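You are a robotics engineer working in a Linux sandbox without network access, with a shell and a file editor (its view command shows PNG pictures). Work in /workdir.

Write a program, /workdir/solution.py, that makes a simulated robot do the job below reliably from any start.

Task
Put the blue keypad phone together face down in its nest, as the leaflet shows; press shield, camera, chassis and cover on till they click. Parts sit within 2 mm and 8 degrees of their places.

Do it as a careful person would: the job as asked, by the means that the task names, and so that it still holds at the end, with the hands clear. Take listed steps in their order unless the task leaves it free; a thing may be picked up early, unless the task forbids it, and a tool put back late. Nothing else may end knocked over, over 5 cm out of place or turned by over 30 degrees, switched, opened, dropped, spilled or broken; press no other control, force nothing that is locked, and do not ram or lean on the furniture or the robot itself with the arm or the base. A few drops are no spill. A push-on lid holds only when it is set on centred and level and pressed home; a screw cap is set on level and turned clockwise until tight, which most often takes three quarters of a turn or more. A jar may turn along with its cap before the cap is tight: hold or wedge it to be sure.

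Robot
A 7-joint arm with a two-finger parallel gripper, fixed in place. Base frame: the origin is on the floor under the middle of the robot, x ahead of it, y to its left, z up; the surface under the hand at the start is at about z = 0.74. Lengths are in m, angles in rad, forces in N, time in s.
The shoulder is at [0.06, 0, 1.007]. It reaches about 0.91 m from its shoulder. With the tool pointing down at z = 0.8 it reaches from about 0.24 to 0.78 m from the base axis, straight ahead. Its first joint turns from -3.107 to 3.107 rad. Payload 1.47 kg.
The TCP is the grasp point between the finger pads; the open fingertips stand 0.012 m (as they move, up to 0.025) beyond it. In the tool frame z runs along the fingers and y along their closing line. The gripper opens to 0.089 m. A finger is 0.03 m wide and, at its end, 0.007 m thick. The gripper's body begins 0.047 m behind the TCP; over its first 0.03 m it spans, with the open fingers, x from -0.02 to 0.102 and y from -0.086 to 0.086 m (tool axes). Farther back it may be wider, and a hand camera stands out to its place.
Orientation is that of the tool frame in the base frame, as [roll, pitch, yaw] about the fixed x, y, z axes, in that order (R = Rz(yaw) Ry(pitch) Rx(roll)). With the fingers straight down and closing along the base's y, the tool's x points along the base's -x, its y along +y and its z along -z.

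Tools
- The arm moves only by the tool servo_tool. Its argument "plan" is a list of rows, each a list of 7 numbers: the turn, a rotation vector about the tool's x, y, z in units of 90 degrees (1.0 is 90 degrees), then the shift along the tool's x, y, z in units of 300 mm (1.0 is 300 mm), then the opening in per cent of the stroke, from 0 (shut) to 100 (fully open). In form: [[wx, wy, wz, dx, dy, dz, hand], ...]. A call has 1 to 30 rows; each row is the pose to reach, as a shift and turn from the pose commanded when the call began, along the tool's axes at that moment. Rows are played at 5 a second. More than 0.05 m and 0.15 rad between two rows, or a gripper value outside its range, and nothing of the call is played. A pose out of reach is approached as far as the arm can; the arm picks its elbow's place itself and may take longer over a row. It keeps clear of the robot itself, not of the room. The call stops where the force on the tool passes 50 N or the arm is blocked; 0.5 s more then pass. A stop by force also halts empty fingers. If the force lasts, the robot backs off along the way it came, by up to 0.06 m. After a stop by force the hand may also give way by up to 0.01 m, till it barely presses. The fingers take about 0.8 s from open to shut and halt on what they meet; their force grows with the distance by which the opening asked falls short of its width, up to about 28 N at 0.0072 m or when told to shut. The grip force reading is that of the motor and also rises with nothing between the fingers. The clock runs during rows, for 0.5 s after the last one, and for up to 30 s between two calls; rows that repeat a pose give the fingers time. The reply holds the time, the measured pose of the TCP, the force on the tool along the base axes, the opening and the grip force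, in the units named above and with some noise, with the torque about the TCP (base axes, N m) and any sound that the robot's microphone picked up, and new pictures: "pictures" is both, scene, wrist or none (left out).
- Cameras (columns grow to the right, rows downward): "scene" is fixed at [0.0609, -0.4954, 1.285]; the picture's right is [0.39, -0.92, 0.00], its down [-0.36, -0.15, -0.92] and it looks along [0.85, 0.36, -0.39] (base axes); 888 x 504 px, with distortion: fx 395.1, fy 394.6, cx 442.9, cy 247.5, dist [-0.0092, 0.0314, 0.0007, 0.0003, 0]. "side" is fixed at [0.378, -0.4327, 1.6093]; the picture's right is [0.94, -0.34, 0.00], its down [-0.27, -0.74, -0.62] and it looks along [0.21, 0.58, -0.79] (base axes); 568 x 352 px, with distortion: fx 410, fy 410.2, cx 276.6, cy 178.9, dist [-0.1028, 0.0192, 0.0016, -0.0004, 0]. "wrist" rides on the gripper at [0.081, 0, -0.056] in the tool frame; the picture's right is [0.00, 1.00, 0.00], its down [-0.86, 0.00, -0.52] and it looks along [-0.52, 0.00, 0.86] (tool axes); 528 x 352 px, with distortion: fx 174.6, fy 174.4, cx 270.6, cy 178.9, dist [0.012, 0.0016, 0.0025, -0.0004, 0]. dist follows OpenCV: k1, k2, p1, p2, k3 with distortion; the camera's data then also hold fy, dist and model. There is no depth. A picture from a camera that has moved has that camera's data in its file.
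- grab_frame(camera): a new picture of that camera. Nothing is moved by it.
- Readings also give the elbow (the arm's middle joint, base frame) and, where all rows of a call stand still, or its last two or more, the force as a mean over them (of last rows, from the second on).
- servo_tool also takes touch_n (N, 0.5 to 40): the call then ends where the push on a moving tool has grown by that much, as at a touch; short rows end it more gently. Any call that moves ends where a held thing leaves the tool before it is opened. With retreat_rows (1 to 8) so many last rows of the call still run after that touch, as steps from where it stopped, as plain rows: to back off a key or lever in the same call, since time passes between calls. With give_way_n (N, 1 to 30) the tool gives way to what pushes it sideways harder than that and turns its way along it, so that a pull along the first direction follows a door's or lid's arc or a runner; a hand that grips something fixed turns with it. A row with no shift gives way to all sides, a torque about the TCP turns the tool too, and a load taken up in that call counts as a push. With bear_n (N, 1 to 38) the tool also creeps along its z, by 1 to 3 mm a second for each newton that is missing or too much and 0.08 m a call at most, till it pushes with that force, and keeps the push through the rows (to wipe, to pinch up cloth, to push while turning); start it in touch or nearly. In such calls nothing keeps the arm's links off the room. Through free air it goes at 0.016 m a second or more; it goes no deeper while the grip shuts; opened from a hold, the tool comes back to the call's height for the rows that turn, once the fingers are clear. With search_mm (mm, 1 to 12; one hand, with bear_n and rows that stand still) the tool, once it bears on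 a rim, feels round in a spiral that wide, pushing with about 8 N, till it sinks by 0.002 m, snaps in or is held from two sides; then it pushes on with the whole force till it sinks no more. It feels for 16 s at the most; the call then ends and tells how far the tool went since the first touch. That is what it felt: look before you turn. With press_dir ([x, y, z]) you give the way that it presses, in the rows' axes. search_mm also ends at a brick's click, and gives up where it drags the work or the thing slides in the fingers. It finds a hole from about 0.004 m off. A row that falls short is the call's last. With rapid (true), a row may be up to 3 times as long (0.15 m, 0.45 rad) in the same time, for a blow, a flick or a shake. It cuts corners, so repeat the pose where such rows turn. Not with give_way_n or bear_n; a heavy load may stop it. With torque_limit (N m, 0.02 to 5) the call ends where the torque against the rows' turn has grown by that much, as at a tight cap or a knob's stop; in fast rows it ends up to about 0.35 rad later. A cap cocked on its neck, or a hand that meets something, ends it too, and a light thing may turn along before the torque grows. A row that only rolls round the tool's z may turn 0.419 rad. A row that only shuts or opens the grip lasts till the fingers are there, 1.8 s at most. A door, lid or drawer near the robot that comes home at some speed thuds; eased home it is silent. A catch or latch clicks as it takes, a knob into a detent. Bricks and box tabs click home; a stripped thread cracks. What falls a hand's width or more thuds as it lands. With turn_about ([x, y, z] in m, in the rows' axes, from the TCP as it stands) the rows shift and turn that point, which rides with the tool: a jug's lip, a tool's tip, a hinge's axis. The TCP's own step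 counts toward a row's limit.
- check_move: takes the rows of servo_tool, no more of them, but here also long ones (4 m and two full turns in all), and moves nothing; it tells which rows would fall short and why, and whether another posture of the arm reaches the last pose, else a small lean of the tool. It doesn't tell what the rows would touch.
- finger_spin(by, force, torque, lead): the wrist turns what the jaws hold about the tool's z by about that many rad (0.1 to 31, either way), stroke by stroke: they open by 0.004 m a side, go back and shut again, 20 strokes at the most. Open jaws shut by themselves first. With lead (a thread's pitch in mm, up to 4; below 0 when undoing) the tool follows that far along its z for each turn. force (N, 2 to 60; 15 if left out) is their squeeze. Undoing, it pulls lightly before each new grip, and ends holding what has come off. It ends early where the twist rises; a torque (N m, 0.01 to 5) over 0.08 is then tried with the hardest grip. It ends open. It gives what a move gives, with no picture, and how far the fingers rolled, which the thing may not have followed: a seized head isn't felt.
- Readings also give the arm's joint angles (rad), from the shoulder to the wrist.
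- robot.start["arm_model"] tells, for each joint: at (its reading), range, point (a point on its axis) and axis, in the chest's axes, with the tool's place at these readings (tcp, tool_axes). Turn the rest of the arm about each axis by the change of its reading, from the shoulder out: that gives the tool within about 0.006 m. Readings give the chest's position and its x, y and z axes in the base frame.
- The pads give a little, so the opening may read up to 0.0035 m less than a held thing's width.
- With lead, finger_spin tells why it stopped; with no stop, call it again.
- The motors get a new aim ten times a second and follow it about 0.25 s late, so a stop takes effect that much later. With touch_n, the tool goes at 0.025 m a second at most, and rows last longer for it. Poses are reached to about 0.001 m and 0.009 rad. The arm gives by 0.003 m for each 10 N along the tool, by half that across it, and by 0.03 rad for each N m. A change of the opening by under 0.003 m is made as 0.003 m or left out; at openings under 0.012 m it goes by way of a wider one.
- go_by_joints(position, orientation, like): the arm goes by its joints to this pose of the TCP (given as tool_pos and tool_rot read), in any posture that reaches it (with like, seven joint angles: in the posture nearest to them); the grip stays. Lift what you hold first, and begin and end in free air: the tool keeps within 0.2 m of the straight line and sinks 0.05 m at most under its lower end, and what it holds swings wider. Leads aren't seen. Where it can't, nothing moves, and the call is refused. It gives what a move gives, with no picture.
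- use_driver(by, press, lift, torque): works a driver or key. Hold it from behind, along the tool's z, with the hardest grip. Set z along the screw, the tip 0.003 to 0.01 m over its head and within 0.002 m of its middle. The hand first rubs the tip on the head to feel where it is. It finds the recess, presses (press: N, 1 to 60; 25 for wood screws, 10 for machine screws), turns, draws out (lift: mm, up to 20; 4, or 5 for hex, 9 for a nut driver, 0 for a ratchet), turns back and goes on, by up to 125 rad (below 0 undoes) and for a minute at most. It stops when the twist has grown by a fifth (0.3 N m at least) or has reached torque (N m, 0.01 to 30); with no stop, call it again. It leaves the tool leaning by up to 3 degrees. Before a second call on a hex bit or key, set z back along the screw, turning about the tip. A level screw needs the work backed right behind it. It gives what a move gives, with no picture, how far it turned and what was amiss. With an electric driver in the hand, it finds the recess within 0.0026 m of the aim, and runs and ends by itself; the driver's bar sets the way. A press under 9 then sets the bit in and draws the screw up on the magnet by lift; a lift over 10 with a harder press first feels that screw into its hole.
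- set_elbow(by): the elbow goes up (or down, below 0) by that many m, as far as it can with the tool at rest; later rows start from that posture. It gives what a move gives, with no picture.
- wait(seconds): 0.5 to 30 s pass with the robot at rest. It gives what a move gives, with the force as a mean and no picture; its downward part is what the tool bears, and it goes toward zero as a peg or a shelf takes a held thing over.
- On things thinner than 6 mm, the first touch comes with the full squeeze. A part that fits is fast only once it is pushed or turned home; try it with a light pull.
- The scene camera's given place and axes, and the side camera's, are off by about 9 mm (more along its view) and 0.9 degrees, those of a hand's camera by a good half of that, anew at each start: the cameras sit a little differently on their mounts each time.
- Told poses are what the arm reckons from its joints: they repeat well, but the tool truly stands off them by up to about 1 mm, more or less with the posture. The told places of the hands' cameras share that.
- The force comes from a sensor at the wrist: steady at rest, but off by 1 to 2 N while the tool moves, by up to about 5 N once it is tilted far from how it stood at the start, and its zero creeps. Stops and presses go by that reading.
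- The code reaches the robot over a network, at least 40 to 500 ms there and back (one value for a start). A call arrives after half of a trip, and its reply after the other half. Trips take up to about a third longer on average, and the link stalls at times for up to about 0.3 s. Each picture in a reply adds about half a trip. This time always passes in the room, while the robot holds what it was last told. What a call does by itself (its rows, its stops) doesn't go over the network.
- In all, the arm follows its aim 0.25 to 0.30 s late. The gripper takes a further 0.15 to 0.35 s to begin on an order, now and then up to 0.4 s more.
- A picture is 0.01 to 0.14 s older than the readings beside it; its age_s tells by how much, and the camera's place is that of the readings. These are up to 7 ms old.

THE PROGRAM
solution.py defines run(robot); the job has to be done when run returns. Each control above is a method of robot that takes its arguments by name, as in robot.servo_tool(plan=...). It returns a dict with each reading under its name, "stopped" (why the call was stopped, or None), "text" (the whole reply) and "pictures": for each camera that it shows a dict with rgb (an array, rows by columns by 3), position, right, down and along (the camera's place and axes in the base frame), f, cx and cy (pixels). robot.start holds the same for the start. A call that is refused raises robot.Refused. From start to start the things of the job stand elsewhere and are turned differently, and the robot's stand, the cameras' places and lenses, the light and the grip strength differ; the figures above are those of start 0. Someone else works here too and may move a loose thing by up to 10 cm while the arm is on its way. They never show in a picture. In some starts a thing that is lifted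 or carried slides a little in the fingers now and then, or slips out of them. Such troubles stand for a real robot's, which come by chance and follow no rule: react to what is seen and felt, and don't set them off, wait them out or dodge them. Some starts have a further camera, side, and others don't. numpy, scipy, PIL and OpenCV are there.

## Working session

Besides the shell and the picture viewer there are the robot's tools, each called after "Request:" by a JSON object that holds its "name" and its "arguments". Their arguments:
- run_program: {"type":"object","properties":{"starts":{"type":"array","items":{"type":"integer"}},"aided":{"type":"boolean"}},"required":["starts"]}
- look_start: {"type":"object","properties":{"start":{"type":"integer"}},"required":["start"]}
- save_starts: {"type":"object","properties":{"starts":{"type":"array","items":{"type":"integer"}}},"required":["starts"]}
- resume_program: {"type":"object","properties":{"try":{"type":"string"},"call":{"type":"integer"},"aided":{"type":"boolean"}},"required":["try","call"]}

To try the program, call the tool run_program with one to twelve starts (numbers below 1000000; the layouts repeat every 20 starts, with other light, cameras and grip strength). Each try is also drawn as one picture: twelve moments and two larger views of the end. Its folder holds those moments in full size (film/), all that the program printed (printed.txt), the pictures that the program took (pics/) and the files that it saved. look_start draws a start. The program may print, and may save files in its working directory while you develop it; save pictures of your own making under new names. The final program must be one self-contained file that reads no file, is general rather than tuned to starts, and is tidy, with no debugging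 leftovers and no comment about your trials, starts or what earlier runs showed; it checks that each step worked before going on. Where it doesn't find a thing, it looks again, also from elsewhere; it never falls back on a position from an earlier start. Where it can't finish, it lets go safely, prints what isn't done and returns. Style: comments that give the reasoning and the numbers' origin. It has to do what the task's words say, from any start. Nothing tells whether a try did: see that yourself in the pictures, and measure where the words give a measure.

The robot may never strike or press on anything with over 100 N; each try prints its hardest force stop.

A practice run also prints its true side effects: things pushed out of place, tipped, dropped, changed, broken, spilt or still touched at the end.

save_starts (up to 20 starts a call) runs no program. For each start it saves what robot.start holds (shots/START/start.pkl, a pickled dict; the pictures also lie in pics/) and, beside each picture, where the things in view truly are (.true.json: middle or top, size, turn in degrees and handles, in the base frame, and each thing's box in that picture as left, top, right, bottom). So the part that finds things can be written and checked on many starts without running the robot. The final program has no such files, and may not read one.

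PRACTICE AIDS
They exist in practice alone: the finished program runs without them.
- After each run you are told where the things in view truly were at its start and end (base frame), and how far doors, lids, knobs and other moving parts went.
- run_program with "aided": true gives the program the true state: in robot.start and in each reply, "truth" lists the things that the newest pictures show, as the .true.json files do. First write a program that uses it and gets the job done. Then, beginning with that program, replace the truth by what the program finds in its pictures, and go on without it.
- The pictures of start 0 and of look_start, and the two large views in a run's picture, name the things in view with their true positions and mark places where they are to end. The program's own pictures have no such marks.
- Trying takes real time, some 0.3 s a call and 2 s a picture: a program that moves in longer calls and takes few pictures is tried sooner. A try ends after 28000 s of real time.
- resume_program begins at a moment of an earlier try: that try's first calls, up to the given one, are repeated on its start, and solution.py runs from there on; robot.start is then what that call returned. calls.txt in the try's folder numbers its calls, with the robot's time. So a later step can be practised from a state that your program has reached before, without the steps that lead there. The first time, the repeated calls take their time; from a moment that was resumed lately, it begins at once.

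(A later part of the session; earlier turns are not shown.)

View /tmp/m.png

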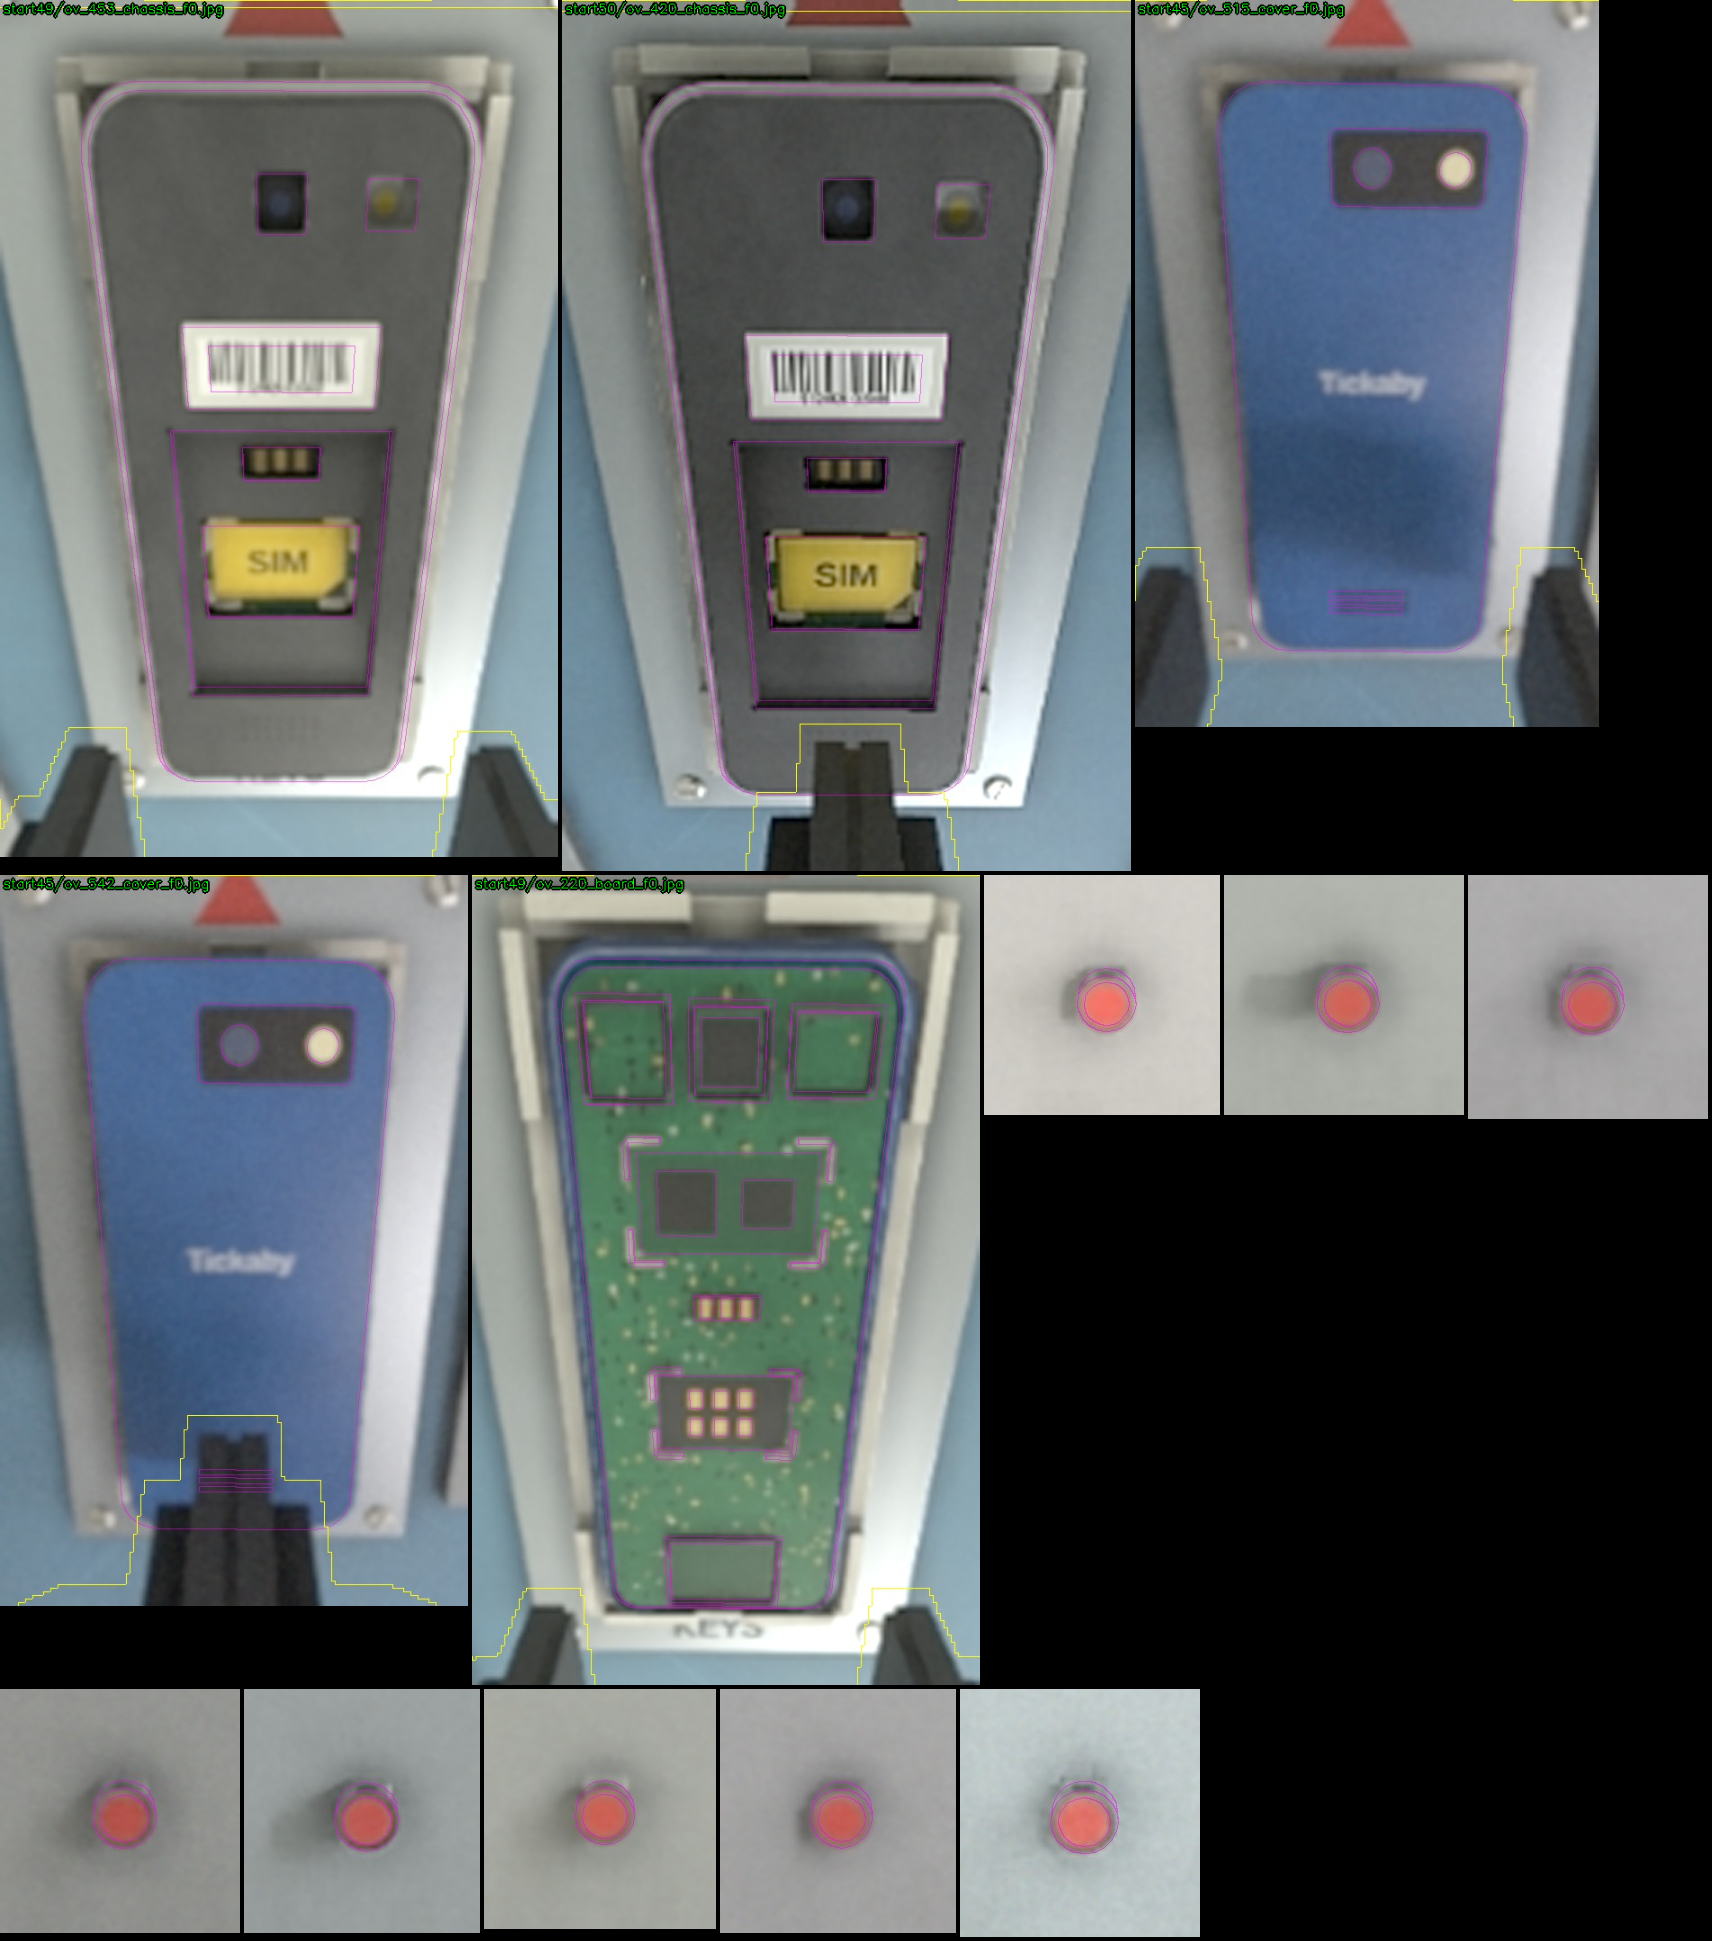

